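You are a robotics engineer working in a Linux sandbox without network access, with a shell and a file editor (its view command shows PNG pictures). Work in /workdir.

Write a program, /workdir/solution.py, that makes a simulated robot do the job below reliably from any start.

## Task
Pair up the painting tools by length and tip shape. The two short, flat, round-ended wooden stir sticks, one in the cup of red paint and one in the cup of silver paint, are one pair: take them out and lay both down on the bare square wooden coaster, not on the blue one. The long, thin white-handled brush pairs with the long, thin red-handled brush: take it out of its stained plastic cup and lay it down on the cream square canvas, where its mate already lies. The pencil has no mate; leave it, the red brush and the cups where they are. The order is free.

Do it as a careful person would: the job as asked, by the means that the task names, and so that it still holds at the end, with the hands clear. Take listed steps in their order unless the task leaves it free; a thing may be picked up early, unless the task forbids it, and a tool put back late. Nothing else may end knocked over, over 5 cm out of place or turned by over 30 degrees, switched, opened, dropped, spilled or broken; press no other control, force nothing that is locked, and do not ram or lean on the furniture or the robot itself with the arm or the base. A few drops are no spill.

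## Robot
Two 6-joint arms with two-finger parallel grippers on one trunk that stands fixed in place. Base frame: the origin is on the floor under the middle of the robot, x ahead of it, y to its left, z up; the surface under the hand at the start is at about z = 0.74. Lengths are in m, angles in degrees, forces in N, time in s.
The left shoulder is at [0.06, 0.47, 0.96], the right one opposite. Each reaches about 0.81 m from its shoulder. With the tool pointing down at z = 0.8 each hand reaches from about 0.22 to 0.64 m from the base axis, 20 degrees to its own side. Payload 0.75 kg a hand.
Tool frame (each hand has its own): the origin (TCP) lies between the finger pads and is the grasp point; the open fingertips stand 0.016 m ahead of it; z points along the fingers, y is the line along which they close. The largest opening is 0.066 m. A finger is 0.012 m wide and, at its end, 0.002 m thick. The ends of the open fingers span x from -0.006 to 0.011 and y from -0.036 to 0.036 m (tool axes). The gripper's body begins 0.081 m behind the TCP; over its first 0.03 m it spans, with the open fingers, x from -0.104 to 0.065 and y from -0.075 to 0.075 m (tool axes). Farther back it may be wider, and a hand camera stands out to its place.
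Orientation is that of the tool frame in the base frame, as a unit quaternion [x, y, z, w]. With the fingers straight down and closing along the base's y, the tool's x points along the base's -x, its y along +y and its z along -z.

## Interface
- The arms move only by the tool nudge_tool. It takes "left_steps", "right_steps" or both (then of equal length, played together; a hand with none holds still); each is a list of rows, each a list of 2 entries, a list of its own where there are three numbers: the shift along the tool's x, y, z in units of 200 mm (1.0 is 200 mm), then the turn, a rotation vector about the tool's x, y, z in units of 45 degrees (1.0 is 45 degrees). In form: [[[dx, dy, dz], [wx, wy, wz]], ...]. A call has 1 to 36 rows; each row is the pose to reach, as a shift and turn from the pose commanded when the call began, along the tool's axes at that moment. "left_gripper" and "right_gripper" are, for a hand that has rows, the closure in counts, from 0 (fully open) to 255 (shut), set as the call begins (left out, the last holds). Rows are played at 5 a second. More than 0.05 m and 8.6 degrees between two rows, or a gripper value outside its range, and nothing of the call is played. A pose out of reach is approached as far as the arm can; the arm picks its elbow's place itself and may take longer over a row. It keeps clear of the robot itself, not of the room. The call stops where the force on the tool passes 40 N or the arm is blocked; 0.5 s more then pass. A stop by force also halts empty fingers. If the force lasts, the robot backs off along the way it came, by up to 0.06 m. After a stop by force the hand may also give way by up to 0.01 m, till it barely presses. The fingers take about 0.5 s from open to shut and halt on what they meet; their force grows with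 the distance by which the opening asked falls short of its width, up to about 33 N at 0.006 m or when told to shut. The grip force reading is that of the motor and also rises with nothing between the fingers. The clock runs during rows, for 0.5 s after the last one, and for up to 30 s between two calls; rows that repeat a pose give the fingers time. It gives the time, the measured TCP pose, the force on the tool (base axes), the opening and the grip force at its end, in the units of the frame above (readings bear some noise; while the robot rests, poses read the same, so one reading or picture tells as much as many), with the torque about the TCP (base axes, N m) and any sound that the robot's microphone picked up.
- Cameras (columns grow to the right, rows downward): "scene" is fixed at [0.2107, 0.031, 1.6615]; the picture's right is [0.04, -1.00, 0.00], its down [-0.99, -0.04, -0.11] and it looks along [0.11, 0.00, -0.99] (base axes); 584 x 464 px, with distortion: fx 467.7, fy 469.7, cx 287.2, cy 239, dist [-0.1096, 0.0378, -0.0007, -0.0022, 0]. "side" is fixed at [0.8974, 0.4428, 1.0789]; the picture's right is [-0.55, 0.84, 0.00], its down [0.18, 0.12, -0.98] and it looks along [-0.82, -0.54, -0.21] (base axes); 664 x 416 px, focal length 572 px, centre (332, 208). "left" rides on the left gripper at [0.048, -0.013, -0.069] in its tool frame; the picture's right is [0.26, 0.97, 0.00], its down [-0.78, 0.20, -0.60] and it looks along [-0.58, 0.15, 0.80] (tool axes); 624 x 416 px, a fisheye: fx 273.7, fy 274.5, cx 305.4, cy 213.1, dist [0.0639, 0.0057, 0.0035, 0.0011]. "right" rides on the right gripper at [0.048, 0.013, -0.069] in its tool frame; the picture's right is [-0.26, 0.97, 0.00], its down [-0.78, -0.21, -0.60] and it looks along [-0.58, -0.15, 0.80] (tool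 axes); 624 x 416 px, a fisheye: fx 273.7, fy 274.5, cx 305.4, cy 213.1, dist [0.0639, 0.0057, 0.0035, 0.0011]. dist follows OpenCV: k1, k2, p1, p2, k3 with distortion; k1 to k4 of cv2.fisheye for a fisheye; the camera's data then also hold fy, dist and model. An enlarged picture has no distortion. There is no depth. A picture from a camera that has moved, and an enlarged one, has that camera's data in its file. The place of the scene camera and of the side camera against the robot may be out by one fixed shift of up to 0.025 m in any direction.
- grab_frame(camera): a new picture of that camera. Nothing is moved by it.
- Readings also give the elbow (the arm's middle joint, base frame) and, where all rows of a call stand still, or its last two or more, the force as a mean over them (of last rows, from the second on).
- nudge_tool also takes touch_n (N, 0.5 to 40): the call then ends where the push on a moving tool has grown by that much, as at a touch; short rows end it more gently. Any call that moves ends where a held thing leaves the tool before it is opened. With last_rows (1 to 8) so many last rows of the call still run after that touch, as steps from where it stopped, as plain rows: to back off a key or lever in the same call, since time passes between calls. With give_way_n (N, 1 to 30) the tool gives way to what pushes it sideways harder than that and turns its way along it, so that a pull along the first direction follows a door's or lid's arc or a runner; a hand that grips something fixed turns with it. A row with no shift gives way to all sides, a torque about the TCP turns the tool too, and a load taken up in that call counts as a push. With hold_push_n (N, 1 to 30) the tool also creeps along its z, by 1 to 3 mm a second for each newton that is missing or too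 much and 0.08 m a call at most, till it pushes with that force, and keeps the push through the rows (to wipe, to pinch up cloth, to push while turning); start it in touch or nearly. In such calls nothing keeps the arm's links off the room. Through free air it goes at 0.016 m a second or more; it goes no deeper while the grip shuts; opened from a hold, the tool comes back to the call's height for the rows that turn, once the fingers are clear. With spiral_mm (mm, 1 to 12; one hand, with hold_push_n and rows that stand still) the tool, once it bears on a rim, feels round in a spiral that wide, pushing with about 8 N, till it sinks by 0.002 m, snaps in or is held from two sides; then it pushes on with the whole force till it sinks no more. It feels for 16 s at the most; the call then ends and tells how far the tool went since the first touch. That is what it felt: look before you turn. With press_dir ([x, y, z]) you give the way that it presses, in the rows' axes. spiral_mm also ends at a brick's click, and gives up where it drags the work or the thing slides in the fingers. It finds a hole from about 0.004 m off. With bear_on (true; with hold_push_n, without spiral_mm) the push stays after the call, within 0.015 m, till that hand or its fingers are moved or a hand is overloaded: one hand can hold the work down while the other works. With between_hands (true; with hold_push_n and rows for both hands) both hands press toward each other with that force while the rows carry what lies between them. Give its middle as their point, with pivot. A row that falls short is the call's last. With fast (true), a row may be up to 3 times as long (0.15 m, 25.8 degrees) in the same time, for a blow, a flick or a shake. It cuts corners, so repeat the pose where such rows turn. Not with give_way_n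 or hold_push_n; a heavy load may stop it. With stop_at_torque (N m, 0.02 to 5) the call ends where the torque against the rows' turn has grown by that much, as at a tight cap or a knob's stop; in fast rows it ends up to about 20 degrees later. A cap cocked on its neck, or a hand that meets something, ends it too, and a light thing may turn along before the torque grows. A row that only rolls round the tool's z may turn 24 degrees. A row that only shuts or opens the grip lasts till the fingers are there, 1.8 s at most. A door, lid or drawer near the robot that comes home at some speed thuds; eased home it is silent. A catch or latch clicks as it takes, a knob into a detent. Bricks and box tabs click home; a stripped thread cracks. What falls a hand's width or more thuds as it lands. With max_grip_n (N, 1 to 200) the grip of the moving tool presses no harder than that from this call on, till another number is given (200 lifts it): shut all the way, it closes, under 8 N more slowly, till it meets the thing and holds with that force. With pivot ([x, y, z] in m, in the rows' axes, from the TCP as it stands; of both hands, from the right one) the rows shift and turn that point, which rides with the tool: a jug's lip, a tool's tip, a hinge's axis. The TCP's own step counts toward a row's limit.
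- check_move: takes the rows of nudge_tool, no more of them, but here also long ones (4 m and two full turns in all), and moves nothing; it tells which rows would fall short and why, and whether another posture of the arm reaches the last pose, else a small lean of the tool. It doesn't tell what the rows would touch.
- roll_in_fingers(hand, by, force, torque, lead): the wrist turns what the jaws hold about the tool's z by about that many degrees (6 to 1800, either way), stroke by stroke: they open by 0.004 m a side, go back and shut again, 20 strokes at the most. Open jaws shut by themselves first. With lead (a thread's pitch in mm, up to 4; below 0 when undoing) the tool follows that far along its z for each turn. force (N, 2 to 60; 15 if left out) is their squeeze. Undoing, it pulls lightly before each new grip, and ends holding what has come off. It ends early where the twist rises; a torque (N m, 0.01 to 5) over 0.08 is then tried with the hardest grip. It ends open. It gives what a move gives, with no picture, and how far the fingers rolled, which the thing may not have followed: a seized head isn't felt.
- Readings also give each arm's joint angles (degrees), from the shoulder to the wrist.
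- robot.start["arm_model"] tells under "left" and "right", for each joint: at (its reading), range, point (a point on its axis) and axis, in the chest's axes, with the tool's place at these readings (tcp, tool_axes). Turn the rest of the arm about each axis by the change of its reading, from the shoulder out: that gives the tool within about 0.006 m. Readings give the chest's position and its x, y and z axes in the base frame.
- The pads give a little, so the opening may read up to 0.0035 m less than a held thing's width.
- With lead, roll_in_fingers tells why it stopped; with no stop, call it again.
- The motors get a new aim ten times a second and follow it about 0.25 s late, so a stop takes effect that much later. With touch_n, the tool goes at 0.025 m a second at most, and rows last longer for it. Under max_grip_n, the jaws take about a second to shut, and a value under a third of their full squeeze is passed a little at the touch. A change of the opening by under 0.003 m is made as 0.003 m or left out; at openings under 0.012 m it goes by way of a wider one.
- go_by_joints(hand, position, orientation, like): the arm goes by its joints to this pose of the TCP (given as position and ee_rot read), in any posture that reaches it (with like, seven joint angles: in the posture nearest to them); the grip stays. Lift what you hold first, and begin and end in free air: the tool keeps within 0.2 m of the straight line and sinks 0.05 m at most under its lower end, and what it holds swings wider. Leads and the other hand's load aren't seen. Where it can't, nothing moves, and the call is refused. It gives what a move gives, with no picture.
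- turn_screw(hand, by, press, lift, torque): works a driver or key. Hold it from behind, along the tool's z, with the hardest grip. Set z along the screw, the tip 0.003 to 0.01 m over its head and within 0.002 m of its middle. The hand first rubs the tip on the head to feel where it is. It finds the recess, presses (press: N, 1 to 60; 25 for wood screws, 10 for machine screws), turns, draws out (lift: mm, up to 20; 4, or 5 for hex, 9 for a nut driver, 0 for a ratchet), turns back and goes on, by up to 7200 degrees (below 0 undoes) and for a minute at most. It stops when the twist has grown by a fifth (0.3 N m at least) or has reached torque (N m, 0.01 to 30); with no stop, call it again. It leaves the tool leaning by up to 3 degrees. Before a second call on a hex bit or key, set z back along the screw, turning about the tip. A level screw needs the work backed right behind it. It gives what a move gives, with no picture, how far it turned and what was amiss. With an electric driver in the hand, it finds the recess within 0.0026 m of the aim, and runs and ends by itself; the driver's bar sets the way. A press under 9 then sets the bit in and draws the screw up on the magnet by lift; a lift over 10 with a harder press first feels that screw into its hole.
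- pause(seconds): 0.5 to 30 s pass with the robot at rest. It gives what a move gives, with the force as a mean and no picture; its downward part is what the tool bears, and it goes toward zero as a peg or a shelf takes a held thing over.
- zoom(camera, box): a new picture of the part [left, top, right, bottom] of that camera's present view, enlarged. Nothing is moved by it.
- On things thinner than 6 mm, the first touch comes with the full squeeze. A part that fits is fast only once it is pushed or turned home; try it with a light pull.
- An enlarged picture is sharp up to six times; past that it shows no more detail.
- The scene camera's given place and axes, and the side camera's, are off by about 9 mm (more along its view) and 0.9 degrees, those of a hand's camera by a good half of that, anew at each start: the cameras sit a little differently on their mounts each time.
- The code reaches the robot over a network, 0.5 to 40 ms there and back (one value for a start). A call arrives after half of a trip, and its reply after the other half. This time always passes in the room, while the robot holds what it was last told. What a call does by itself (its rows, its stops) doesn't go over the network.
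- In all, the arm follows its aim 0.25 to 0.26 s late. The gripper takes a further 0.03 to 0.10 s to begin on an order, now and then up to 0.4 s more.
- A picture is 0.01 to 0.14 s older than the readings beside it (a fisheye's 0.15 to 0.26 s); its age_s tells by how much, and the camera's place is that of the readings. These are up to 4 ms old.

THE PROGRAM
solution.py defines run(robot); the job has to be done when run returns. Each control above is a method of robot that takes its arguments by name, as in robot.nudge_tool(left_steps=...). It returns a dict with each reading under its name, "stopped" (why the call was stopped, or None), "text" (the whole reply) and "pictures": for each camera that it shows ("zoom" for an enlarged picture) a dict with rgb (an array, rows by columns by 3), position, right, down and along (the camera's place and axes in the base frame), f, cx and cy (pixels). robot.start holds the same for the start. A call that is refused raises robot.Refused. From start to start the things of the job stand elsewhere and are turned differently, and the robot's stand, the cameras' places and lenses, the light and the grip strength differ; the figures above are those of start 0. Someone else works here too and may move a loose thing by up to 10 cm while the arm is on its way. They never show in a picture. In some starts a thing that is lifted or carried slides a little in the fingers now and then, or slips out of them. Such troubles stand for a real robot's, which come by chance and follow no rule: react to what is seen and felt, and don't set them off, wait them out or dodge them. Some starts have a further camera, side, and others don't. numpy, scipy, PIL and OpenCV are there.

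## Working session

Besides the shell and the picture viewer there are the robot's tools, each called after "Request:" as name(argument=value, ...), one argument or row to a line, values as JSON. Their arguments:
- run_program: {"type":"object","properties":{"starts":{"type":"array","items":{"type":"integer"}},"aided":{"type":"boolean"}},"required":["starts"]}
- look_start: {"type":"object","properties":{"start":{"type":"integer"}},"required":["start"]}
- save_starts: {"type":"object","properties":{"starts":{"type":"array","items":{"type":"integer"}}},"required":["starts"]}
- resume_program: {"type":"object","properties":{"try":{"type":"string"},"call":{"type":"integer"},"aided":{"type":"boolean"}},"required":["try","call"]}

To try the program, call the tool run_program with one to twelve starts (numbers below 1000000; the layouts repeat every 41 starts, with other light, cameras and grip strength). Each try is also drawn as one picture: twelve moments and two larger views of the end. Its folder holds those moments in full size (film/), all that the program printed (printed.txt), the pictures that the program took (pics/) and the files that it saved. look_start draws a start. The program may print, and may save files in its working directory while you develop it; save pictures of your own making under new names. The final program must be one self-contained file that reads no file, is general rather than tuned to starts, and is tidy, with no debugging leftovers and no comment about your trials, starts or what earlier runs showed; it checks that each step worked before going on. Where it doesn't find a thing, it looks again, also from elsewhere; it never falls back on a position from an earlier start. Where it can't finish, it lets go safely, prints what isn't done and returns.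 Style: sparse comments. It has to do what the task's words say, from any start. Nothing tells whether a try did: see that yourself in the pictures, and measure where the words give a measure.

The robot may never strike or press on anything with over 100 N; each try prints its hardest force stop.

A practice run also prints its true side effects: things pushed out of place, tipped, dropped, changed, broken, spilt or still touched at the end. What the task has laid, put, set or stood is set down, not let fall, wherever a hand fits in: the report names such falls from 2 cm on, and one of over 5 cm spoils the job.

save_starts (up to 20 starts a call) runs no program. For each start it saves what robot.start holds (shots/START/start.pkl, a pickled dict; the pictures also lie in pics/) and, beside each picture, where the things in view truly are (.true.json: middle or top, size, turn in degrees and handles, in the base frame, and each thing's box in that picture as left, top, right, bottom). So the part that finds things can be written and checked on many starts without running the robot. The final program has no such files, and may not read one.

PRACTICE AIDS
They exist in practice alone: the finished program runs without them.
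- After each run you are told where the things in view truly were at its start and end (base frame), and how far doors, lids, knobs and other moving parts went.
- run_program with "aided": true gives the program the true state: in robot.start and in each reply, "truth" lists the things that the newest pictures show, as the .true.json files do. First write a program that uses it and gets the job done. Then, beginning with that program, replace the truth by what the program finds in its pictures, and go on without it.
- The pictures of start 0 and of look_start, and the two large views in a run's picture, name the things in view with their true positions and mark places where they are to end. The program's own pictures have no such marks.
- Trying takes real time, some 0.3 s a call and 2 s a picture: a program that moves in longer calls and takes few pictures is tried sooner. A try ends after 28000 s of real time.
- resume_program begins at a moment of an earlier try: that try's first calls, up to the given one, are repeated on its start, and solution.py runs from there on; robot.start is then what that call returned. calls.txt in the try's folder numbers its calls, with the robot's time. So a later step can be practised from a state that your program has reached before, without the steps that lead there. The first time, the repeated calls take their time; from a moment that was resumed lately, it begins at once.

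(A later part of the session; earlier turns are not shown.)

View /workdir/dev/m1.png

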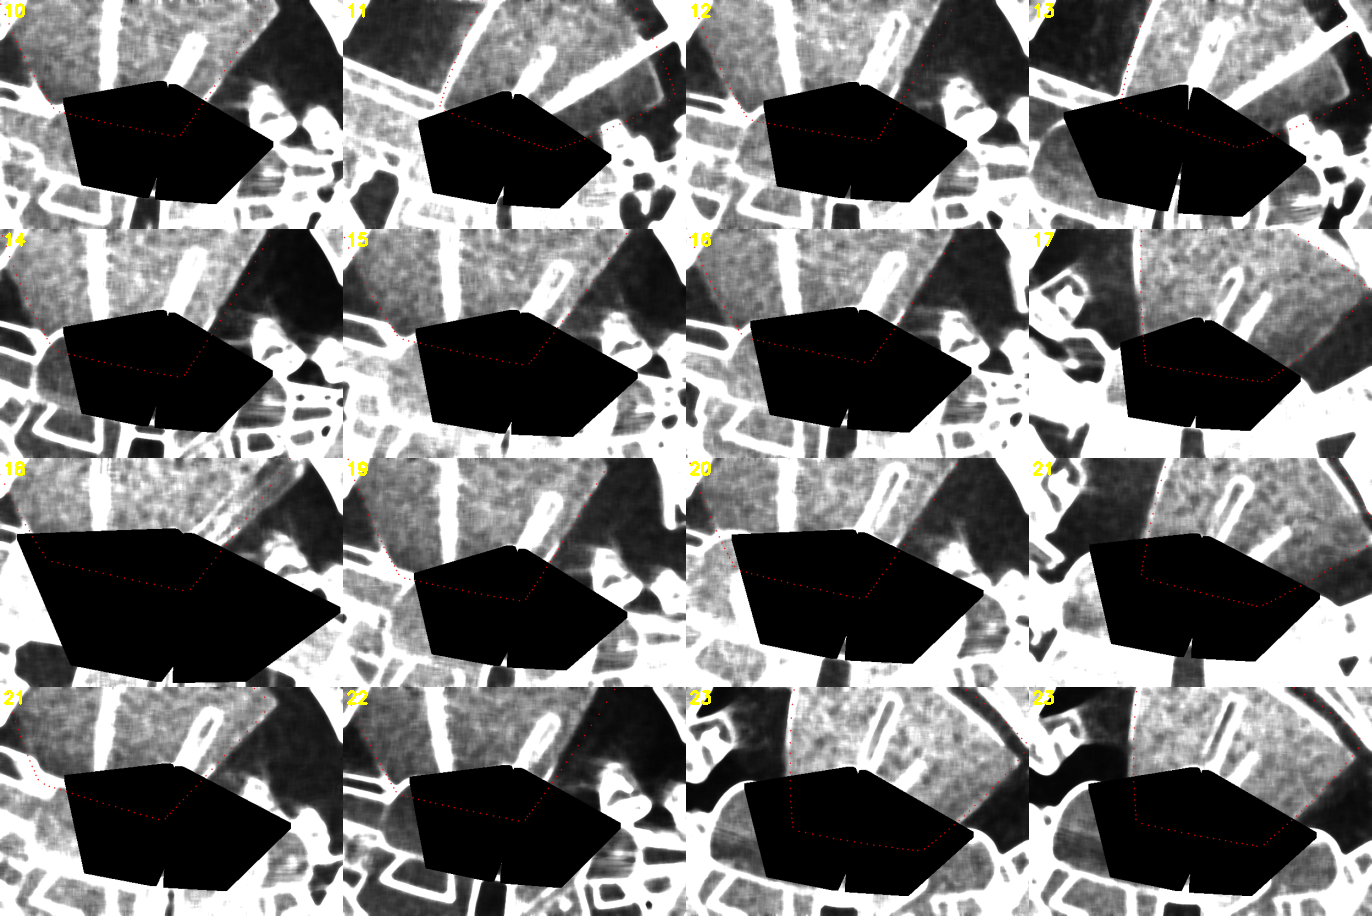

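```bash
cd /workdir/dev && wc -l *.py build.sh && cat build.sh && cat job.py
```

```text
    13 base0.py
    64 dbg.py
    34 dims.py
    29 drops.py
    63 exp2.py
    82 exp3.py
    56 exp4.py
    43 exp5.py
   309 find.py
    20 fing.py
    47 fing2.py
   417 fit.py
   180 geom.py
     8 hov.py
    10 hovs.py
    66 ident.py
   411 job.py
    17 mont.py
   228 plan.py
    16 rolls.py
    18 sm.py
    14 stat.py
     4 sub.py
    34 t_fit.py
    26 t_hov2.py
    43 t_hov3.py
    35 t_hover.py
    11 t_laid.py
    23 t_lib.py
    38 t_plan.py
    21 t_scene.py
    12 t_seek.py
     5 v.py
     6 build.sh
  2403 total
#!/bin/bash
# build.sh dev [extra.py]  |  build.sh final
cd /workdir
if [ "$1" = final ]; then cat dev/{geom,fit,find,plan,job}.py | grep -vE '^\s*(LOG|KEEP|SURVEY|TRUTH)\(' > solution.py
else cat dev/{geom,fit,find,plan,job}.py $2 dev/dbg.py > solution.py; fi
python3 -m py_compile solution.py && wc -l solution.py; rm -rf __pycache__


class Interrupted(Exception):
    pass


class Hand:
    def __init__(self, robot, name):
        start = robot.start
        self.robot, self.name, self.side = robot, name, 1 if name == "left" else -1
        self.reach = Reach(start["arm_model"][name], np.array(start["chest position"]))
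        self.read(start)
        self.aim = (self.p, self.axes)
        self.hold, self.parked = None, False
        self.camera = HandCamera(robot, self)

    def read(self, reply):
        self.p = np.array(reply[self.name + "_position"], float)
        self.axes = Rotation.from_quat(reply[self.name + "_ee_rot"]).as_matrix()
        self.gap, self.force = reply[self.name + "_finger_gap"], reply[self.name + "_force"]

    def play(self, poses, gap=None, **options):
        self.parked = False
        if gap is not None:
            options[self.name + "_gripper"] = int(round(255 * (1 - gap / OPEN)))
        poses = [self.reach.ease(*pose) for pose in poses]
        for first in range(0, len(poses), 36):
            part, (p0, axes0) = poses[first:first + 36], self.aim
            rows = [[(axes0.T @ (p - p0) / 0.2).tolist(), (turn_vector(axes0.T @ axes) / (np.pi / 4)).tolist()]
                    for p, axes in part]
            try:
                reply = self.robot.nudge_tool(**{self.name + "_steps": rows}, **options)
            except self.robot.Refused as why:
                raise Interrupted(why) from None
            self.read(reply)
            self.aim, trouble = part[-1], reply["stopped"]
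            LOG('  move', self.name, len(rows), self.p, (self.p - self.aim[0]) * 1e3, np.degrees(np.linalg.norm(turn_vector(self.axes.T @ self.aim[1]))), self.gap, reply[self.name + '_force'], reply['stopped'], reply['time_s'])
            if np.linalg.norm(self.aim[0] - self.p) > 0.045 or np.linalg.norm(turn_vector(self.axes.T @ self.aim[1])) > 0.2:
                trouble = trouble or "the arm fell short"
            if trouble and ("left the tool" in trouble or (self.hold and self.gap < 0.002)):
                self.hold, trouble = None, "it slipped out of the fingers"
            if trouble:
                self.aim = (self.p, self.axes)
                raise Interrupted(trouble)

    def route(self, waypoints, step, start=None):
        poses = [start or self.aim]
        for p, axes in waypoints:
            poses += self.reach.path(*poses[-1], p, axes, step)
        return poses[1:] + poses[-1:]

    def go(self, *waypoints, step=0.03, **options):
        self.play(self.route(waypoints, step), **options)

    def fingers(self, gap, rows=3, **options):
        self.play([self.aim] * rows, gap=gap, **options)

    def offset(self, p, axes):
        """The pose to command so that the trailing arm comes to rest at this one."""
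        lag = self.aim[0] - self.p
        return p + unit(lag) * min(np.linalg.norm(lag), 0.03), axes @ self.axes.T @ self.aim[1]

    def settle(self, p, axes, within, tries=3):
        for _ in range(tries):
            self.go(self.offset(p, axes), step=0.015)
            if np.linalg.norm(self.p - p) < within:
                break

    def centre(self, p):
        """Brings the fingers round p, closely from side to side: a stick that one finger pushes along the rim rolls."""
        for _ in range(6):
            error = self.axes.T @ (p - self.p)
            LOG('  centre', error * 1e3)
            wrong = np.abs(error) > (0.006, 0.0012, 0.005)
            if not wrong.any():
                break
            self.go((self.aim[0] + self.axes @ (error * wrong * (0.7, 1.0, 0.7)), self.aim[1]))

    def rise(self, shift, step=0.012):
        """Friction holds the arm back when it starts upward, so it is asked again for what it lacks."""
        goal = self.p + shift
        self.go((self.aim[0] + shift, self.aim[1]), step=step)
        if goal[2] - self.p[2] > 0.005:
            self.go((self.aim[0] + UP * (goal[2] - self.p[2]), self.aim[1]), step=step)

    def sink(self, p, axes, firmness=1.0):
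        """Goes down past p in short steps, until the arm trails and pushes more than it does in free air."""
        target, axes = self.offset(p, axes)
        target[2] = min(target[2], p[2] - 0.004)
        loads = []
        for height in np.arange(0.007, -0.018, -0.004):
            self.go((target + UP * height, axes), step=0.005)
            loads.append((self.p[2] - self.aim[0][2]) / 0.003 + self.force[2] / 5)
            if loads[-1] - min(loads) > firmness:
                break

    def let_go(self):
        """Takes the push off the surface, opens and lifts clear."""
        self.hold = None
        self.go((self.p + UP * 0.008, self.axes))
        self.fingers(LOOSE)
        self.rise(UP * 0.05, step=0.03)

    def back_off(self):
        try:
            if not self.hold:
                self.fingers(max(self.gap, LOOSE))
            self.rise(UP * 0.03)
        except Interrupted as why:
            print(f"{self.name} hand: {why}")

    def travel(self, p, axes, height=0.94, **options):
        p0, axes0 = self.aim
        self.go(self.reach.ease(np.r_[p0[:2], max(p0[2], height)], axes0), (np.r_[p[:2], max(p[2], height)], axes),
                (p, axes), step=0.04, **options)

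    def park(self):
        """Out of the fixed camera's view of the table; low if there is something to drop."""
        for _ in range(3):
            if self.parked:
                return
            try:
                if self.hold:
                    self.travel(*self.hold.laying(np.array([0.33, 0.5 * self.side, 0.86]), 90 - 90 * np.sign(self.hold.angle), 0.0))
                else:
                    self.travel(np.array([0.27, 0.58 * self.side, 1.05]), tool_axes(0, 0), 0.97, gap=OPEN)
                    if np.linalg.norm(self.p - self.aim[0]) > 0.015:
                        self.aim = (self.p, self.axes)
                self.parked = True
            except Interrupted as why:
                print(f"{self.name} hand: {why}")
                self.back_off()


class Job:
    def __init__(self, robot):
        self.hands = [Hand(robot, name) for name in ("right", "left")]
        self.scene = Camera(robot, "scene")
        self.layout, self.first_picture = Layout(), None
        self.shifts, self.cups = [], {}
        self.tries, self.pinches = dict.fromkeys(TOOLS, 0), dict.fromkeys(TOOLS, 0)
        self.handled, self.unlaid = set(), set()

    def viewpoints(self):
        """The fixed camera, then the free hands' cameras from above the table."""
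        for hand in self.hands:
            hand.park()
        yield self.scene
        yield self.scene
        for x, y in ((0.42, 0.08), (0.3, 0.22)):
            for hand in self.hands:
                if hand.hold:
                    continue
                try:
                    hand.travel(np.array([x, y * hand.side, 0.97]), tool_axes(-15 * hand.side, -10))
                except Interrupted as why:
                    print(f"{hand.name} hand: {why}")
                hand.camera.calibrate()
                yield hand.camera
                hand.park()

    def find_tool(self, camera, frame, tool, cups, close_ups, squares):
        """A tool that was seen in its cup stands in no other, and can lie only where the picture has changed."""
        if tool in self.cups:
            cups = [cup for cup in cups if np.linalg.norm((cup[1] - self.cups[tool])[:2]) < 0.14]
            if camera is self.scene:
                frame.changed = ramp(np.abs(frame.image - self.first_picture).max(-1), 0.04, 0.12)
        laid = seek_laid(*close_ups[tool.goal], tool) if tool in self.handled and tool.goal in close_ups else ()
        return likeliest(chain(laid, seek_standing(camera, cups, tool), seek_lying(camera, frame, tool, squares)))

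    def survey(self):
        layout = Layout()
        for camera in self.viewpoints():
            held = [hand.hold.tool for hand in self.hands if hand.hold]
            wanted = [tool for tool in TOOLS if tool not in held]
            frame, close_ups = camera.frame(), {}
            KEEP('survey', None)
            cups = find_cups(frame)
            if self.first_picture is None:
                self.first_picture = frame.image
            if not len(layout.busy):
                layout.busy, layout.bulky = find_clutter(frame)
            for surface in (COASTER, CANVAS):
                if surface not in layout.squares or any(t.goal is surface and t not in layout.rods for t in wanted):
                    found = find_square(camera, frame, surface)
                    if found:
                        close_ups[surface] = found
                        layout.squares[surface] = found[0]
            layout.cups += [place for value, place, _ in cups if value > 0.45 and not any(
                square.covers(frame.view.at_height(place, square.centre[2])) for square in layout.squares.values())]
            for tool in wanted:
                rod = layout.rods.get(tool) or self.find_tool(camera, frame, tool, cups, close_ups, layout.squares.values())
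                if rod:
                    layout.add(rod)
                    if rod.standing:
                        self.cups[tool] = rod.rim
            if all(tool.goal in layout.squares for tool in held) and (held or all(map(layout.knows, wanted))):
                break
        layout.cups += self.cups.values()
        self.layout = layout
        for hand in self.hands:
            hand.park()
        SURVEY(self)

    def register(self, mapped, measured):
        """Moves the map, and the fixed camera with it, toward where a hand has found a thing."""
        self.shifts.append(np.clip(self.scene.shift + (measured - mapped) * [1, 1, 0], -0.05, 0.05))
        usual = np.median(self.shifts, 0)
        by = usual + np.clip(self.shifts[-1] - usual, -0.015, 0.015) - self.scene.shift
        self.scene.shift = self.scene.shift + by
        self.cups = {tool: rim + by for tool, rim in self.cups.items()}
        self.layout.shift(by)
        LOG('register', (measured - mapped) * 1e3, self.scene.shift * 1e3)

    def plan(self, tool, options):
        layout = self.layout
        terrain, square = Terrain(layout, tool), layout.squares[tool.goal]
        company = layout.company(tool)
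        mates = [other for other in TOOLS if other is not tool and other.goal is tool.goal and not layout.done(other)]
        if not mates or len(company):
            return best_plan(terrain, options, lanes(tool, square, company, False))
        mate = mates[0]
        mate_terrain = Terrain(layout, mate)
        mate_options = grips(self.hands, mate_terrain, layout.rods[mate]) if mate in layout.rods else []

        def afterwards(spot, azimuth):
            opposite = [(0.0, 2 * square.centre - spot, azimuth + flip) for flip in (0, 180)]
            plan = best_plan(mate_terrain, mate_options, opposite)
            return min(plan.cost, 12.0) if plan else 12.0

        return best_plan(terrain, options, lanes(tool, square, company, True), afterwards)

    def sight(self, hand, rod, spread, angle):
        edges = hand.camera.close_up(rod.extent(), 2 * spread[0])
        KEEP('sight ' + rod.tool.name, hand)
        seen, support = locate_rod(edges, rod, spread, angle)
        if support < 0.5:
            return None
        return seen if seen.standing else Rod.between(seen.tool, seen.tip, seen.at(seen.tool.length))

    def fetch(self, hand, hold):
        """Closes in on a tool, looking again at each stage, then grips it and lifts it clear."""
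        tool = hold.tool
        mapped = self.layout.rods[tool]
        p, axes = hold.taking(mapped)
        hand.travel(p - axes[:, 2] * STAND_OFF, axes, gap=OPEN)
        hand.camera.calibrate()
        doubt = min(0.014 + 0.008 * self.tries[tool], 0.038)
        rod = self.sight(hand, mapped, [doubt, doubt, 0.008], 4.0)
        if not rod and not mapped.standing:
            rod = self.sight(hand, mapped, [0.02, 0.02, 0.02], (11.0, 11.0, 5.0))
        if not rod:
            raise Interrupted("it is not where it was seen")
        if rod.standing:
            self.register(mapped.rim, rod.rim)
        for back, within, doubt in ((0.043, 0.01, 0.007), (0.0 if rod.standing else 0.022, 0.007, 0.004)):
            p, axes = hold.taking(rod)
            hand.settle(p - axes[:, 2] * back, axes, within, tries=2)
            seen = self.sight(hand, rod, [doubt] * 3, 1.5)
            if not seen and back > 0.03:
                raise Interrupted("it is not where it was seen")
            rod = seen or rod
        p = rod.at(hold.station) - axes[:, 2] * hold.depth
        if rod.standing:
            hand.centre(p)
        else:
            hand.fingers(NARROW + 0.0003 * abs(hold.skew))
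            hand.sink(p, axes, 1.3)
            self.pinches[tool] += 1
        TRUTH('open', hand, hold)
        self.handled.add(tool)
        hand.fingers(0.0, rows=7, max_grip_n=15 if rod.standing else 22)
        TRUTH('closed', hand, hold)
        if not 0.003 < hand.gap < 0.013:
            raise Interrupted("the fingers missed it")
        hand.hold = Hold.of(rod, hand.p, hand.axes)
        LOG('gripped', hand.gap, hand.hold.station, hand.hold.angle, hand.hold.depth)
        del self.layout.rods[tool]
        self.unlaid.add(tool)
        hand.rise(way_out(rod))

    def carry(self, plan):
        """Takes the held tool to just over its place, never higher than what is still ahead calls for."""
        hand, hold, terrain = plan.hand, plan.hand.hold, Terrain(self.layout, plan.hold.tool)
        p, axes = hold.laying(plan.spot, plan.azimuth, plan.dip)
        hover = p + UP * (HOVER + 0.0012 * plan.dip)
        poses = [(hand.p, hand.axes)] + hand.reach.path(hand.p, hand.axes, hover, axes, 0.015)
        lowest = [q[2] + 0.02 - min(terrain.room(np.vstack([hold.rod_in(q, a).spine(), q + FINGER_ENDS @ a.T])),
                                    terrain.room(q + HAND_BODY @ a.T, tall=True)) for q, a in poses]
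        heights = [max(hand.p[2] - 0.015 * k, hover[2], *lowest[max(k - 1, 0):]) for k in range(len(poses))]
        LOG('carry heights', np.round((np.array(heights) - hover[2]) * 1e3).astype(int))
        if heights[0] > hand.p[2] + 0.005:
            hand.rise(UP * (heights[0] - hand.p[2]), step=0.02)
        hand.go(*[(np.r_[q[:2], z], a) for (q, a), z in zip(poses[1:], heights[1:])], (hover, axes), step=0.025)

    def set_down(self, plan, level=np.eye(3)):
        hand = plan.hand
        p, axes = hand.hold.laying(plan.spot, plan.azimuth, plan.dip)
        axes = level.T @ axes
        hand.settle(p + UP * 0.02, axes, 0.005, tries=2)
        self.unlaid.discard(hand.hold.tool)
        hand.sink(p, axes)
        LOG('down', (hand.p - p) * 1e3, plan.spot, plan.azimuth)
        TRUTH('down', hand, hand.hold)
        hand.let_go()

    def deliver(self, hand):
        """Lays the held tool in its place. Looks the table over again if that place is not where it was."""
        tool, confirmed = hand.hold.tool, False
        for _ in range(4):
            plan = hand.hold and tool.goal in self.layout.squares and self.plan(tool, [(0.0, hand, hand.hold)])
            if not plan:
                return
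            LOG('PLAN lay', tool.name, plan.spot, plan.azimuth, plan.dip, plan.cost)
            self.carry(plan)
            mapped = self.layout.squares[tool.goal]
            square, level = (refind_coaster if tool.goal is COASTER else refind_canvas)(hand.camera, mapped)
            KEEP('hover ' + tool.name, hand)
            TRUTH('hover', hand, hand.hold)
            turned = wrap(bearing(square.axes[:, 0]) - bearing(mapped.axes[:, 0])) if square else np.inf
            LOG('refound', square and (square.centre - mapped.centre) * 1e3, turned)
            if abs(turned) < 15 and np.linalg.norm(square.centre - mapped.centre) < (0.06 if confirmed else 0.035):
                self.register(mapped.centre, square.centre)
                spot = square.place(mapped.local(plan.spot))
                return self.set_down(plan._replace(spot=spot, azimuth=plan.azimuth + turned), level)
            if confirmed:
                return self.set_down(plan)
            self.survey()
            again = self.layout.squares.get(tool.goal)
            confirmed = again is not None and np.linalg.norm(again.centre - mapped.centre) < 0.008

    def put_aside(self, hand):
        """Lays the held tool on a clear part of the table, where both hands may reach it."""
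        tool, layout = hand.hold.tool, self.layout
        taken = cKDTree(np.vstack([layout.busy] + [square.spread(1.0, 30) for square in layout.squares.values()])[:, :2])
        places = []
        for spot in lattice(np.arange(0.3, 0.6, 0.03), np.arange(-0.45, 0.46, 0.03), (TABLE,)):
            for azimuth in range(0, 360, 30):
                gap = taken.query(Rod.through(tool, spot, azimuth, 0.0).spine()[:, :2])[0].min()
                places.append((4 * np.linalg.norm(spot[:2] - [0.4, 0.0]) + 9 * ramp(gap, 0.03, 0.0), spot, azimuth))
        plan = best_plan(Terrain(layout, tool), [(0.0, hand, hand.hold)], sorted(places, key=itemgetter(0)))
        if plan:
            self.carry(plan)
            self.set_down(plan)

    def abandon(self, hand):
        """The last resort: the held tool goes straight down onto whatever is under it."""
        rod = hand.hold.rod_in(hand.p, hand.axes)
        with contextlib.suppress(Interrupted):
            hand.go(hand.hold.laying(np.r_[rod.middle[:2], TABLE], bearing(rod.axes[:, 0]), 0.0), step=0.005, touch_n=15)
        hand.let_go()

    def move(self, hand, hold):
        self.tries[hold.tool] += 1
        for step in [partial(self.fetch, hold=hold)] + [self.deliver] * 3 + [self.put_aside] * 3 + [self.abandon]:
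            try:
                step(hand)
            except Interrupted as why:
                print(f"{hold.tool.name}: {why}")
                hand.back_off()
            if not hand.hold:
                break

    def wanting(self, tool):
        """A tool that only fell into its place is laid there afresh."""
        if self.layout.done(tool):
            return tool in self.unlaid and self.pinches[tool] < 3 and self.tries[tool] < 9
        return self.layout.knows(tool) and self.tries[tool] < 9

    def next_grip(self):
        """If no grip suits the tool's place as well, it is taken anyhow, to be put aside and taken anew."""
        for tool in filter(self.wanting, TOOLS):
            options = grips(self.hands, Terrain(self.layout, tool), self.layout.rods[tool], self.pinches[tool])
            plan = self.plan(tool, options)
            LOG('PLAN', tool.name, len(options), *((plan.hand.name, plan.hold.angle, plan.hold.station, plan.hold.skew, plan.spot, plan.azimuth, plan.dip, plan.cost) if plan else ()))
            if plan:
                return plan.hand, plan.hold
            if options and not self.layout.done(tool):
                return options[0][1:]
        return None

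    def work(self):
        while True:
            self.survey()
            grip = self.next_grip()
            if not grip:
                break
            self.move(*grip)

    def give_up(self):
        for hand in self.hands:
            with contextlib.suppress(Interrupted):
                if hand.hold:
                    self.abandon(hand)
            hand.park()

    def report(self):
        for tool in TOOLS:
            if not self.layout.done(tool):
                print(f"Not done: the {tool.name} is not seen lying on the {tool.goal.name}.")


def run(robot):
    job = Job(robot)
    try:
        job.work()
    except Exception as error:
        LOG('CRASH', __import__('traceback').format_exc())
        print(f"Stopped early: {error!r}")
        job.give_up()
    job.report()
```

```bash
cd /workdir/dev && cat geom.py plan.py
```

```text
"""Lays the two stir sticks on the wooden coaster and the white brush on the canvas."""
import contextlib
import copy
from collections import namedtuple
from functools import partial
from itertools import chain
from operator import itemgetter

import cv2
import numpy as np
from scipy import ndimage
from scipy.spatial import cKDTree
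from scipy.spatial.transform import Rotation

UP = np.array([0.0, 0.0, 1.0])
TABLE = 0.74
OPEN = 0.066
FINGER_TIP = 0.016


def unit(v):
    v = np.asarray(v, float)
    return v / np.maximum(np.linalg.norm(v, axis=-1, keepdims=True), 1e-12)


def heading(degrees):
    a = np.radians(degrees)
    return np.stack([np.cos(a), np.sin(a), 0.0 * a], -1)


def bearing(v):
    return float(np.degrees(np.arctan2(v[1], v[0])))


def wrap(degrees, period=360.0):
    return (degrees + period / 2) % period - period / 2


def turn(vector):
    return Rotation.from_rotvec(vector).as_matrix()


def turn_vector(matrix):
    return Rotation.from_matrix(matrix).as_rotvec()


def levelling(normal):
    """The smallest turn that sets normal upright."""
    axis = np.cross(normal, UP)
    return turn(unit(axis) * np.arctan2(np.linalg.norm(axis), normal[2]))


def lattice(xs, ys, zs):
    return np.array([(x, y, z) for x in xs for y in ys for z in zs])


def ramp(value, zero, one):
    return np.clip((value - zero) / (one - zero), 0.0, 1.0)


def tool_axes(azimuth, tilt):
    """Fingers down, the hand facing azimuth, then swung forward by tilt."""
    f, t = heading(azimuth), np.radians(tilt)
    z = f * np.sin(t) - UP * np.cos(t)
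    x = -f * np.cos(t) - UP * np.sin(t)
    return np.column_stack([x, np.cross(z, x), z])


class View:
    """A picture with its camera model."""

    def __init__(self, picture):
        self.rgb = np.asarray(picture["rgb"], np.float32)
        self.h, self.w = self.rgb.shape[:2]
        self.origin = np.array(picture["position"], float)
        u, _, vt = np.linalg.svd(np.column_stack([picture[k] for k in ("right", "down", "along")]))
        self.axes = u @ vt
        self.f = np.array([picture["f"], picture.get("fy", picture["f"])], float)
        self.c = np.array([picture["cx"], picture["cy"]], float)
        self.fisheye = picture.get("model") == "fisheye"
        self.dist = None if picture.get("dist") is None else np.array(picture["dist"], float)

    def project(self, points):
        q = (np.asarray(points, float) - self.origin) @ self.axes
        k = self.dist
        if self.fisheye:
            r = np.maximum(np.hypot(q[..., 0], q[..., 1]), 1e-9)
            a = np.arctan2(r, q[..., 2])
            s = np.minimum(a * a, 3.0)
            xy = q[..., :2] * (a * (1 + s * (k[0] + s * (k[1] + s * (k[2] + s * k[3])))) / r)[..., None]
        else:
            xy = q[..., :2] / np.maximum(q[..., 2:], 1e-4)
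            if k is not None:
                x, y = xy[..., 0], xy[..., 1]
                s = np.minimum(x * x + y * y, 2.0)
                g = 1 + s * (k[0] + s * (k[1] + s * k[4]))
                xy = np.stack([x * g + 2 * k[2] * x * y + k[3] * (s + 2 * x * x),
                               y * g + k[2] * (s + 2 * y * y) + 2 * k[3] * x * y], -1)
        return xy * self.f + self.c

    def at_height(self, point, z):
        """Where the line of sight through point meets the level z."""
        return self.origin + (point - self.origin) * (z - self.origin[2]) / (point[2] - self.origin[2])

    def inside(self, pixels, margin=1.0):
        x, y = pixels[..., 0], pixels[..., 1]
        return (x >= margin) & (y >= margin) & (x <= self.w - 1 - margin) & (y <= self.h - 1 - margin)


def sample(image, pixels):
    shape = pixels.shape[:-1]
    flat = np.clip(pixels.reshape(-1, 2), -1e4, 1e4).astype(np.float32)
    count = len(flat)
    flat = np.resize(flat, (-(-count // 512), 512, 2))
    out = cv2.remap(image, flat, None, cv2.INTER_LINEAR, borderMode=cv2.BORDER_REPLICATE)
    return out.reshape((-1,) + image.shape[2:])[:count].reshape(shape + image.shape[2:])


class Reach:
    """Closed-form joint angles of one arm, elbow up."""

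    def __init__(self, model, chest):
        points = np.array(model["point"], float) + chest
        self.shoulder = points[1]
        upper, fore = points[3] - points[1], points[5] - points[3]
        self.upper, self.fore = np.linalg.norm(upper), np.linalg.norm(fore)
        self.span = self.upper + self.fore - 0.004
        self.hand = np.linalg.norm(np.array(model["tcp"]) + chest - points[5])
        self.crank = model["at"][3] - np.degrees(np.arccos(unit(upper) @ unit(fore)))
        self.limits = np.array(model["range"], float)[[1, 3, 4, 5, 6]]

    def solve(self, p, axes):
        """Gives the joint angles from the shoulder's pitch on, the elbow and the wrist."""
        wrist = p - self.hand * axes[:, 2]
        w = wrist - self.shoulder
        cosine = (w @ w - self.upper ** 2 - self.fore ** 2) / (2 * self.upper * self.fore)
        bend = np.arccos(np.clip(cosine, -1, 1))
        a1 = np.arctan2(np.hypot(w[0], w[1]), w[2]) - np.arctan2(
            self.fore * np.sin(bend), self.upper + self.fore * np.cos(bend))
        out = unit([w[0], w[1], 0.0])
        side = np.array([-out[1], out[0], 0.0])
        along = out * np.sin(a1 + bend) + UP * np.cos(a1 + bend)
        under = out * np.cos(a1 + bend) - UP * np.sin(a1 + bend)
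        z = axes[:, 2]
        twist = np.arctan2(z @ side, z @ under)
        hinge = side * np.cos(twist) - under * np.sin(twist)
        angles = np.degrees([a1, bend, twist, np.arccos(np.clip(z @ along, -1, 1)),
                             np.arctan2(hinge @ axes[:, 0], hinge @ axes[:, 1])])
        angles += [-self.crank, self.crank, 0, 0, 0]
        return angles, self.shoulder + self.upper * (out * np.sin(a1) + UP * np.cos(a1)), wrist

    def margin(self, q, wrist):
        """Degrees left to the nearest joint limit or straight wrist; 1.5 mm of reach count as one."""
        room = np.minimum(q - self.limits[:, 0], self.limits[:, 1] - q)
        return min(room[0] * 2, *room[1:], q[3] - 4, 1 + (self.span - np.linalg.norm(wrist - self.shoulder)) / 0.0015)

    def ease(self, p, axes):
        """Draws a pose in toward the shoulder, at its height, until it is within reach."""
        w = p - self.hand * axes[:, 2] - self.shoulder
        excess = np.hypot(w[0], w[1]) - np.sqrt(max(self.span ** 2 - w[2] ** 2, 0.01))
        return p - unit(w * [1, 1, 0]) * max(excess, 0.0), axes

    def split(self, p, axes):
        """Orientation as a swing from straight down and a heading counted from the arm's plane."""
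        z = axes[:, 2]
        swing = np.cross(-UP, z)
        swing = unit(swing) * np.arctan2(np.linalg.norm(swing), -z[2])
        facing = bearing(-(turn(-swing) @ axes)[:, 0])
        plane = bearing(p - self.hand * z - self.shoulder)
        return swing, plane + wrap(facing - plane)

    def path(self, p0, axes0, p1, axes1, step=0.03, angle=7.0):
        s0, h0 = self.split(p0, axes0)
        s1, h1 = self.split(p1, axes1)
        if np.linalg.norm(turn_vector(axes0.T @ axes1)) < 0.3:
            h1 = h0 + wrap(h1 - h0)
        swept = abs(h1 - h0) + np.degrees(np.linalg.norm(s1 - s0))
        n = int(max(1, np.ceil(np.linalg.norm(p1 - p0) / step), np.ceil(swept / angle)))
        return [(p0 + (p1 - p0) * t, turn(s0 + (s1 - s0) * t) @ tool_axes(h0 + (h1 - h0) * t, 0))
                for t in np.arange(1, n + 1) / n]


class Layout:
    """What one survey of the table has found."""

    def __init__(self):
        self.squares, self.rods, self.cups = {}, {}, []
        self.busy = self.bulky = np.zeros((0, 3))

    def add(self, rod):
        """Enters a tool; what it shows of red or black is no mark of the square under it."""
        self.rods[rod.tool] = rod
        line = cKDTree(rod.at(np.linspace(0, rod.tool.length, 40))[:, :2])
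        for square in self.squares.values():
            square.marks = {colour: local[line.query(square.place(local)[:, :2])[0] > 0.007]
                            for colour, local in square.marks.items()}

    def shift(self, by):
        self.squares = {surface: square.moved(np.r_[by, 0, 0, 0]) for surface, square in self.squares.items()}
        self.rods = {tool: rod.moved(np.r_[by, np.zeros(4)]) for tool, rod in self.rods.items()}
        self.cups = [cup + by for cup in self.cups]
        self.busy, self.bulky = self.busy + by, self.bulky + by

    def knows(self, tool):
        return tool in self.rods and tool.goal in self.squares

    def done(self, tool):
        if not self.knows(tool) or self.rods[tool].standing:
            return False
        rod, square = self.rods[tool], self.squares[tool.goal]
        return square.covers(rod.middle, -0.012) and square.covers(rod.spine()).mean() > 0.55

    def company(self, tool):
        """Points of what already lies where this tool is to go."""
        square = self.squares[tool.goal]
        points = [square.place(local[::4]) for local in square.marks.values()]
        points += [rod.spine() for other, rod in self.rods.items()
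                   if other is not tool and not rod.standing and square.covers(rod.spine(), 0.01).any()]
        return np.vstack(points + [np.zeros((0, 3))])


class Terrain:
    """Heights of what stands on the table, widened for safety. Unknown things may be low or tall."""

    CELL, CORNER, CELLS = 0.005, np.array([-0.2, -0.9]), (260, 360)

    def __init__(self, layout, without):
        known = [lattice(np.arange(-0.2, 0.17, 0.01), np.arange(-0.9, 0.9, 0.01), (0.835,))]
        known += [square.spread(1.0, 30) for square in layout.squares.values()]
        known += [rod.spine() + UP * tool.half_thick for tool, rod in layout.rods.items() if tool is not without]
        known += [np.r_[cup[:2], TABLE + PLASTIC_CUP.height] + heading(np.arange(0, 360, 15)) * radius
                  for cup in layout.cups for radius in (0.01, 0.028)]
        unknown = layout.bulky
        for square in layout.squares.values():
            unknown = unknown[~square.covers(unknown, 0.012)]
        for cup in layout.cups:
            unknown = unknown[np.linalg.norm(unknown[:, :2] - cup[:2], axis=1) > 0.05]
        self.low, self.tall = (self.heights(np.vstack(known + [unknown * [1, 1, 0] + UP * (TABLE + height)]))
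                               for height in (0.036, 0.1))

    def cells(self, points):
        cells = np.rint((points[:, :2] - self.CORNER) / self.CELL).astype(int)
        return tuple(np.clip(cells, 0, np.array(self.CELLS) - 1).T)

    def heights(self, points):
        grid = np.full(self.CELLS, TABLE, np.float32)
        np.maximum.at(grid, self.cells(points), points[:, 2])
        for k in range(7):
            kernel = cv2.getStructuringElement(cv2.MORPH_RECT if k % 2 else cv2.MORPH_CROSS, (3, 3))
            grid = np.maximum(grid, cv2.dilate(grid, kernel) - (0.0 if k < 3 else 0.015))
        return grid

    def room(self, points, tall=False):
        return float((points[:, 2] - (self.tall if tall else self.low)[self.cells(points)]).min())


HAND_BODY = np.vstack([
    lattice((-0.02, 0.02), (-0.03, 0.0, 0.03), (-0.045,)),
    lattice((-0.03, 0.03), np.linspace(-0.075, 0.075, 7), (-0.081, -0.111)),
    lattice((-0.104, -0.08, -0.055), (-0.03, 0.0, 0.03), (-0.081, -0.14)),
    lattice((0.045, 0.065), (-0.025, 0.0, 0.025), (-0.064, -0.085, -0.111)),
    lattice((-0.045, 0.045), (-0.04, 0.0, 0.04), (-0.15, -0.2))])
FINGER_ENDS = lattice((-0.005, 0.005), (-0.008, 0.008), (FINGER_TIP,))
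NARROW, LOOSE = 0.028, 0.017
HOVER = 0.035
STAND_OFF = 0.085


class Hold:
    """How a tool sits in the fingers: gripped so far from its clean end, at this angle to them and this far out.

    With a skew, the fingers come down askew to a lying tool and turn it as they close.
    With a cant, they lean to one side.
    """

    def __init__(self, tool, station, angle, depth, skew=0.0, cant=0.0):
        self.tool, self.station, self.angle, self.depth = tool, station, angle, depth
        self.skew, self.cant = skew, cant
        a = np.radians(angle)
        along, across = np.array([-np.sin(a), 0.0, np.cos(a)]), np.array([0.0, np.sign(angle), 0.0])
        self.axes = np.column_stack([along, across, np.cross(along, across)])
        self.tip = np.array([0.0, 0.0, depth]) - along * station

    @staticmethod
    def of(rod, p, axes):
        tip, along = axes.T @ (rod.tip - p), axes.T @ rod.axes[:, 0]
        station = -tip[0] / along[0]
        return Hold(rod.tool, station, np.degrees(np.arctan2(-along[0], along[2])), tip[2] + station * along[2])

    def hand_for(self, rod, skew=0.0, cant=0.0):
        axes = turn(UP * np.radians(skew)) @ rod.axes @ turn([np.radians(cant), 0.0, 0.0]) @ self.axes.T
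        return rod.at(self.station) - axes[:, 2] * self.depth, axes

    def taking(self, rod):
        return self.hand_for(rod, self.skew, self.cant)

    def rod_in(self, p, axes):
        return Rod(self.tool, p + axes @ self.tip, axes @ self.axes)

    def laying(self, spot, azimuth, dip):
        """The hand's pose with the fingertips and the tool's far end on the surface and its middle over spot."""
        slope, lever = 0.0, max(self.tool.length - self.station, 0.06)
        for _ in range(3):
            rod = Rod.through(self.tool, spot, azimuth, slope + dip)
            p, axes = self.hand_for(rod)
            lift = spot[2] - (p + FINGER_ENDS @ axes.T)[:, 2].min()
            slope = np.degrees(np.clip((rod.at(self.station)[2] + lift - spot[2] - self.tool.half_thick) / lever, 0, 0.3))
        return p + UP * lift, axes


def strain(reach, terrain, poses):
    """How awkward these poses are for an arm; inf if one is out of reach or touches something."""
    margin, points = np.inf, []
    for p, axes in poses:
        angles, elbow, wrist = reach.solve(p, axes)
        margin = min(margin, reach.margin(angles, wrist))
        if margin < 1:
            return np.inf
        points += [p + HAND_BODY @ axes.T, wrist + np.linspace(0, 0.8, 7)[:, None] * (elbow - wrist) - UP * 0.045]
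    points = np.vstack(points)
    room = terrain.room(points)
    if room < 0.004:
        return np.inf
    return (3 * ramp(margin, 26, 2) ** 2 + 8 * ramp(margin, 9, 1) ** 2 + 4 * ramp(room, 0.045, 0) ** 2
            + 0.6 * ramp(terrain.room(points, tall=True), 0.0, -0.02))


def way_out(rod):
    """The shift that takes a tool out of its cup, or off what it lies on."""
    if not rod.standing:
        return UP * 0.03
    direction = UP * 1.3 - rod.axes[:, 0]
    return direction * (rod.rim[2] + 0.024 - rod.at(rod.tool.length)[2]) / direction[2]


def holds(rod, pinches):
    """The holds that suit a tool, as lists of (cost, hold) that differ only in their skew.

    The fingers may truly lean to one side and pass over a flat stick, so each new pinch at it cants them another way.
    """
    tool = rod.tool
    if rod.standing:
        return [[(((angle - 60) / 25) ** 2 + 2.0 * (sign < 0), Hold(tool, tool.grip, sign * angle, 0.004))]
                for angle in range(30, 76, 4) for sign in (1, -1)]
    cant = (0.0, 5.0, -5.0)[pinches % 3] if tool.flat else 0.0
    stations = zip(np.array([0.12, 0.22, 0.35, 0.5, 0.68, 0.85]) * tool.length, (1.0, 0.5, 0.15, 0.0, 1.5, 3.0))
    return [[(cost * (1 + pinches) + (lean / 22) ** 2 + 0.3 * (sign < 0) + (skew / 18) ** 2,
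              Hold(tool, station, sign * (90 - lean), FINGER_TIP - tool.half_thick, skew, cant))
             for skew in (0, 15, -15, 30, -30, 45, -45)]
            for station, cost in stations for lean in (0, 12, 24, 34, 42, -12, -24, -34, -42) for sign in (1, -1)]


def effort(hand, terrain, rod, hold):
    p, axes = hold.taking(rod)
    cost = strain(hand.reach, terrain, [(p, axes), (p - axes[:, 2] * STAND_OFF, axes), (p + way_out(rod), axes)])
    if rod.standing or np.isinf(cost):
        return cost
    fingers = p + lattice((-0.012, 0.012), (-0.016, 0.016), (-0.005,)) @ axes.T
    swept = min(terrain.room(hold.rod_in(p, axes).spine()) - terrain.room(rod.spine()), 0.0)
    return cost + 9 * ramp(terrain.room(fingers), 0.012, -0.035) + 4 * ramp(swept, 0.0, -0.02)


def grips(hands, terrain, rod, pinches=0):
    """The ways to take a tool, easiest first, as (cost, hand, hold)."""
    options = [min(((cost + effort(hand, terrain, rod, hold), hand, hold) for cost, hold in alike), key=itemgetter(0))
               for alike in holds(rod, pinches) for hand in hands]
    return sorted((option for option in options if np.isfinite(option[0])), key=itemgetter(0))[:50]


def lanes(tool, square, company, first_of_two):
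    """The places for a tool on a square, best first, as (cost, spot, azimuth)."""
    half, azimuths = square.surface.side / 2, bearing(square.axes[:, 0]) + np.arange(5, 360, 10)
    offsets = np.array([-0.5, 0.5]) * tool.spacing if first_of_two else np.linspace(-0.68, 0.68, 25) * half
    if len(company) > 2:
        along = np.linalg.svd(company[:, :2] - company[:, :2].mean(0), full_matrices=False)[2][0]
        azimuths = bearing(along) + np.arange(0, 360, 10)
    needed = tool.spacing * np.linspace(1.2, 0.6, 17).clip(max=1.0)[:, None]
    places = []
    for azimuth in azimuths:
        for offset in offsets:
            spot = square.centre + heading(azimuth + 90) * offset
            spine = Rod.through(tool, spot, azimuth, 0.0).spine()
            gap = (np.linalg.norm(spine[:, None, :2] - company[:, :2], axis=2) / needed).min(initial=1.0)
            places.append((1.5 * (offset / half) ** 2 + 6 * ramp(abs(offset) / half, 0.35, 0.7) ** 2
                           + 2 * (1 - square.covers(spine).mean()) + 9 * ramp(gap, 1.0, 0.3) ** 1.5, spot, azimuth))
    return sorted(places, key=itemgetter(0))


Plan = namedtuple("Plan", "cost hand hold spot azimuth dip")


def best_plan(terrain, options, places, afterwards=lambda spot, azimuth: 0.0):
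    """Pairs a grip with a place. With a dip, the tool's far end lands first and it turns in the fingers."""
    best = Plan(np.inf, *[None] * 5)
    for place_cost, spot, azimuth in places:
        later = None
        for grip_cost, hand, hold in options:
            for dip in (0.0, 8.0, 16.0):
                cost = place_cost + grip_cost + dip / 6
                if cost + (later or 0.0) >= best.cost:
                    break
                p, axes = hold.laying(spot, azimuth, dip)
                cost += strain(hand.reach, terrain, [(p, axes), (p + UP * HOVER, axes)])
                if cost < best.cost:
                    later = afterwards(spot, azimuth) if later is None else later
                    if cost + later < best.cost:
                        best = Plan(cost + later, hand, hold, spot, azimuth, dip)
    return best if best.hand else None
```

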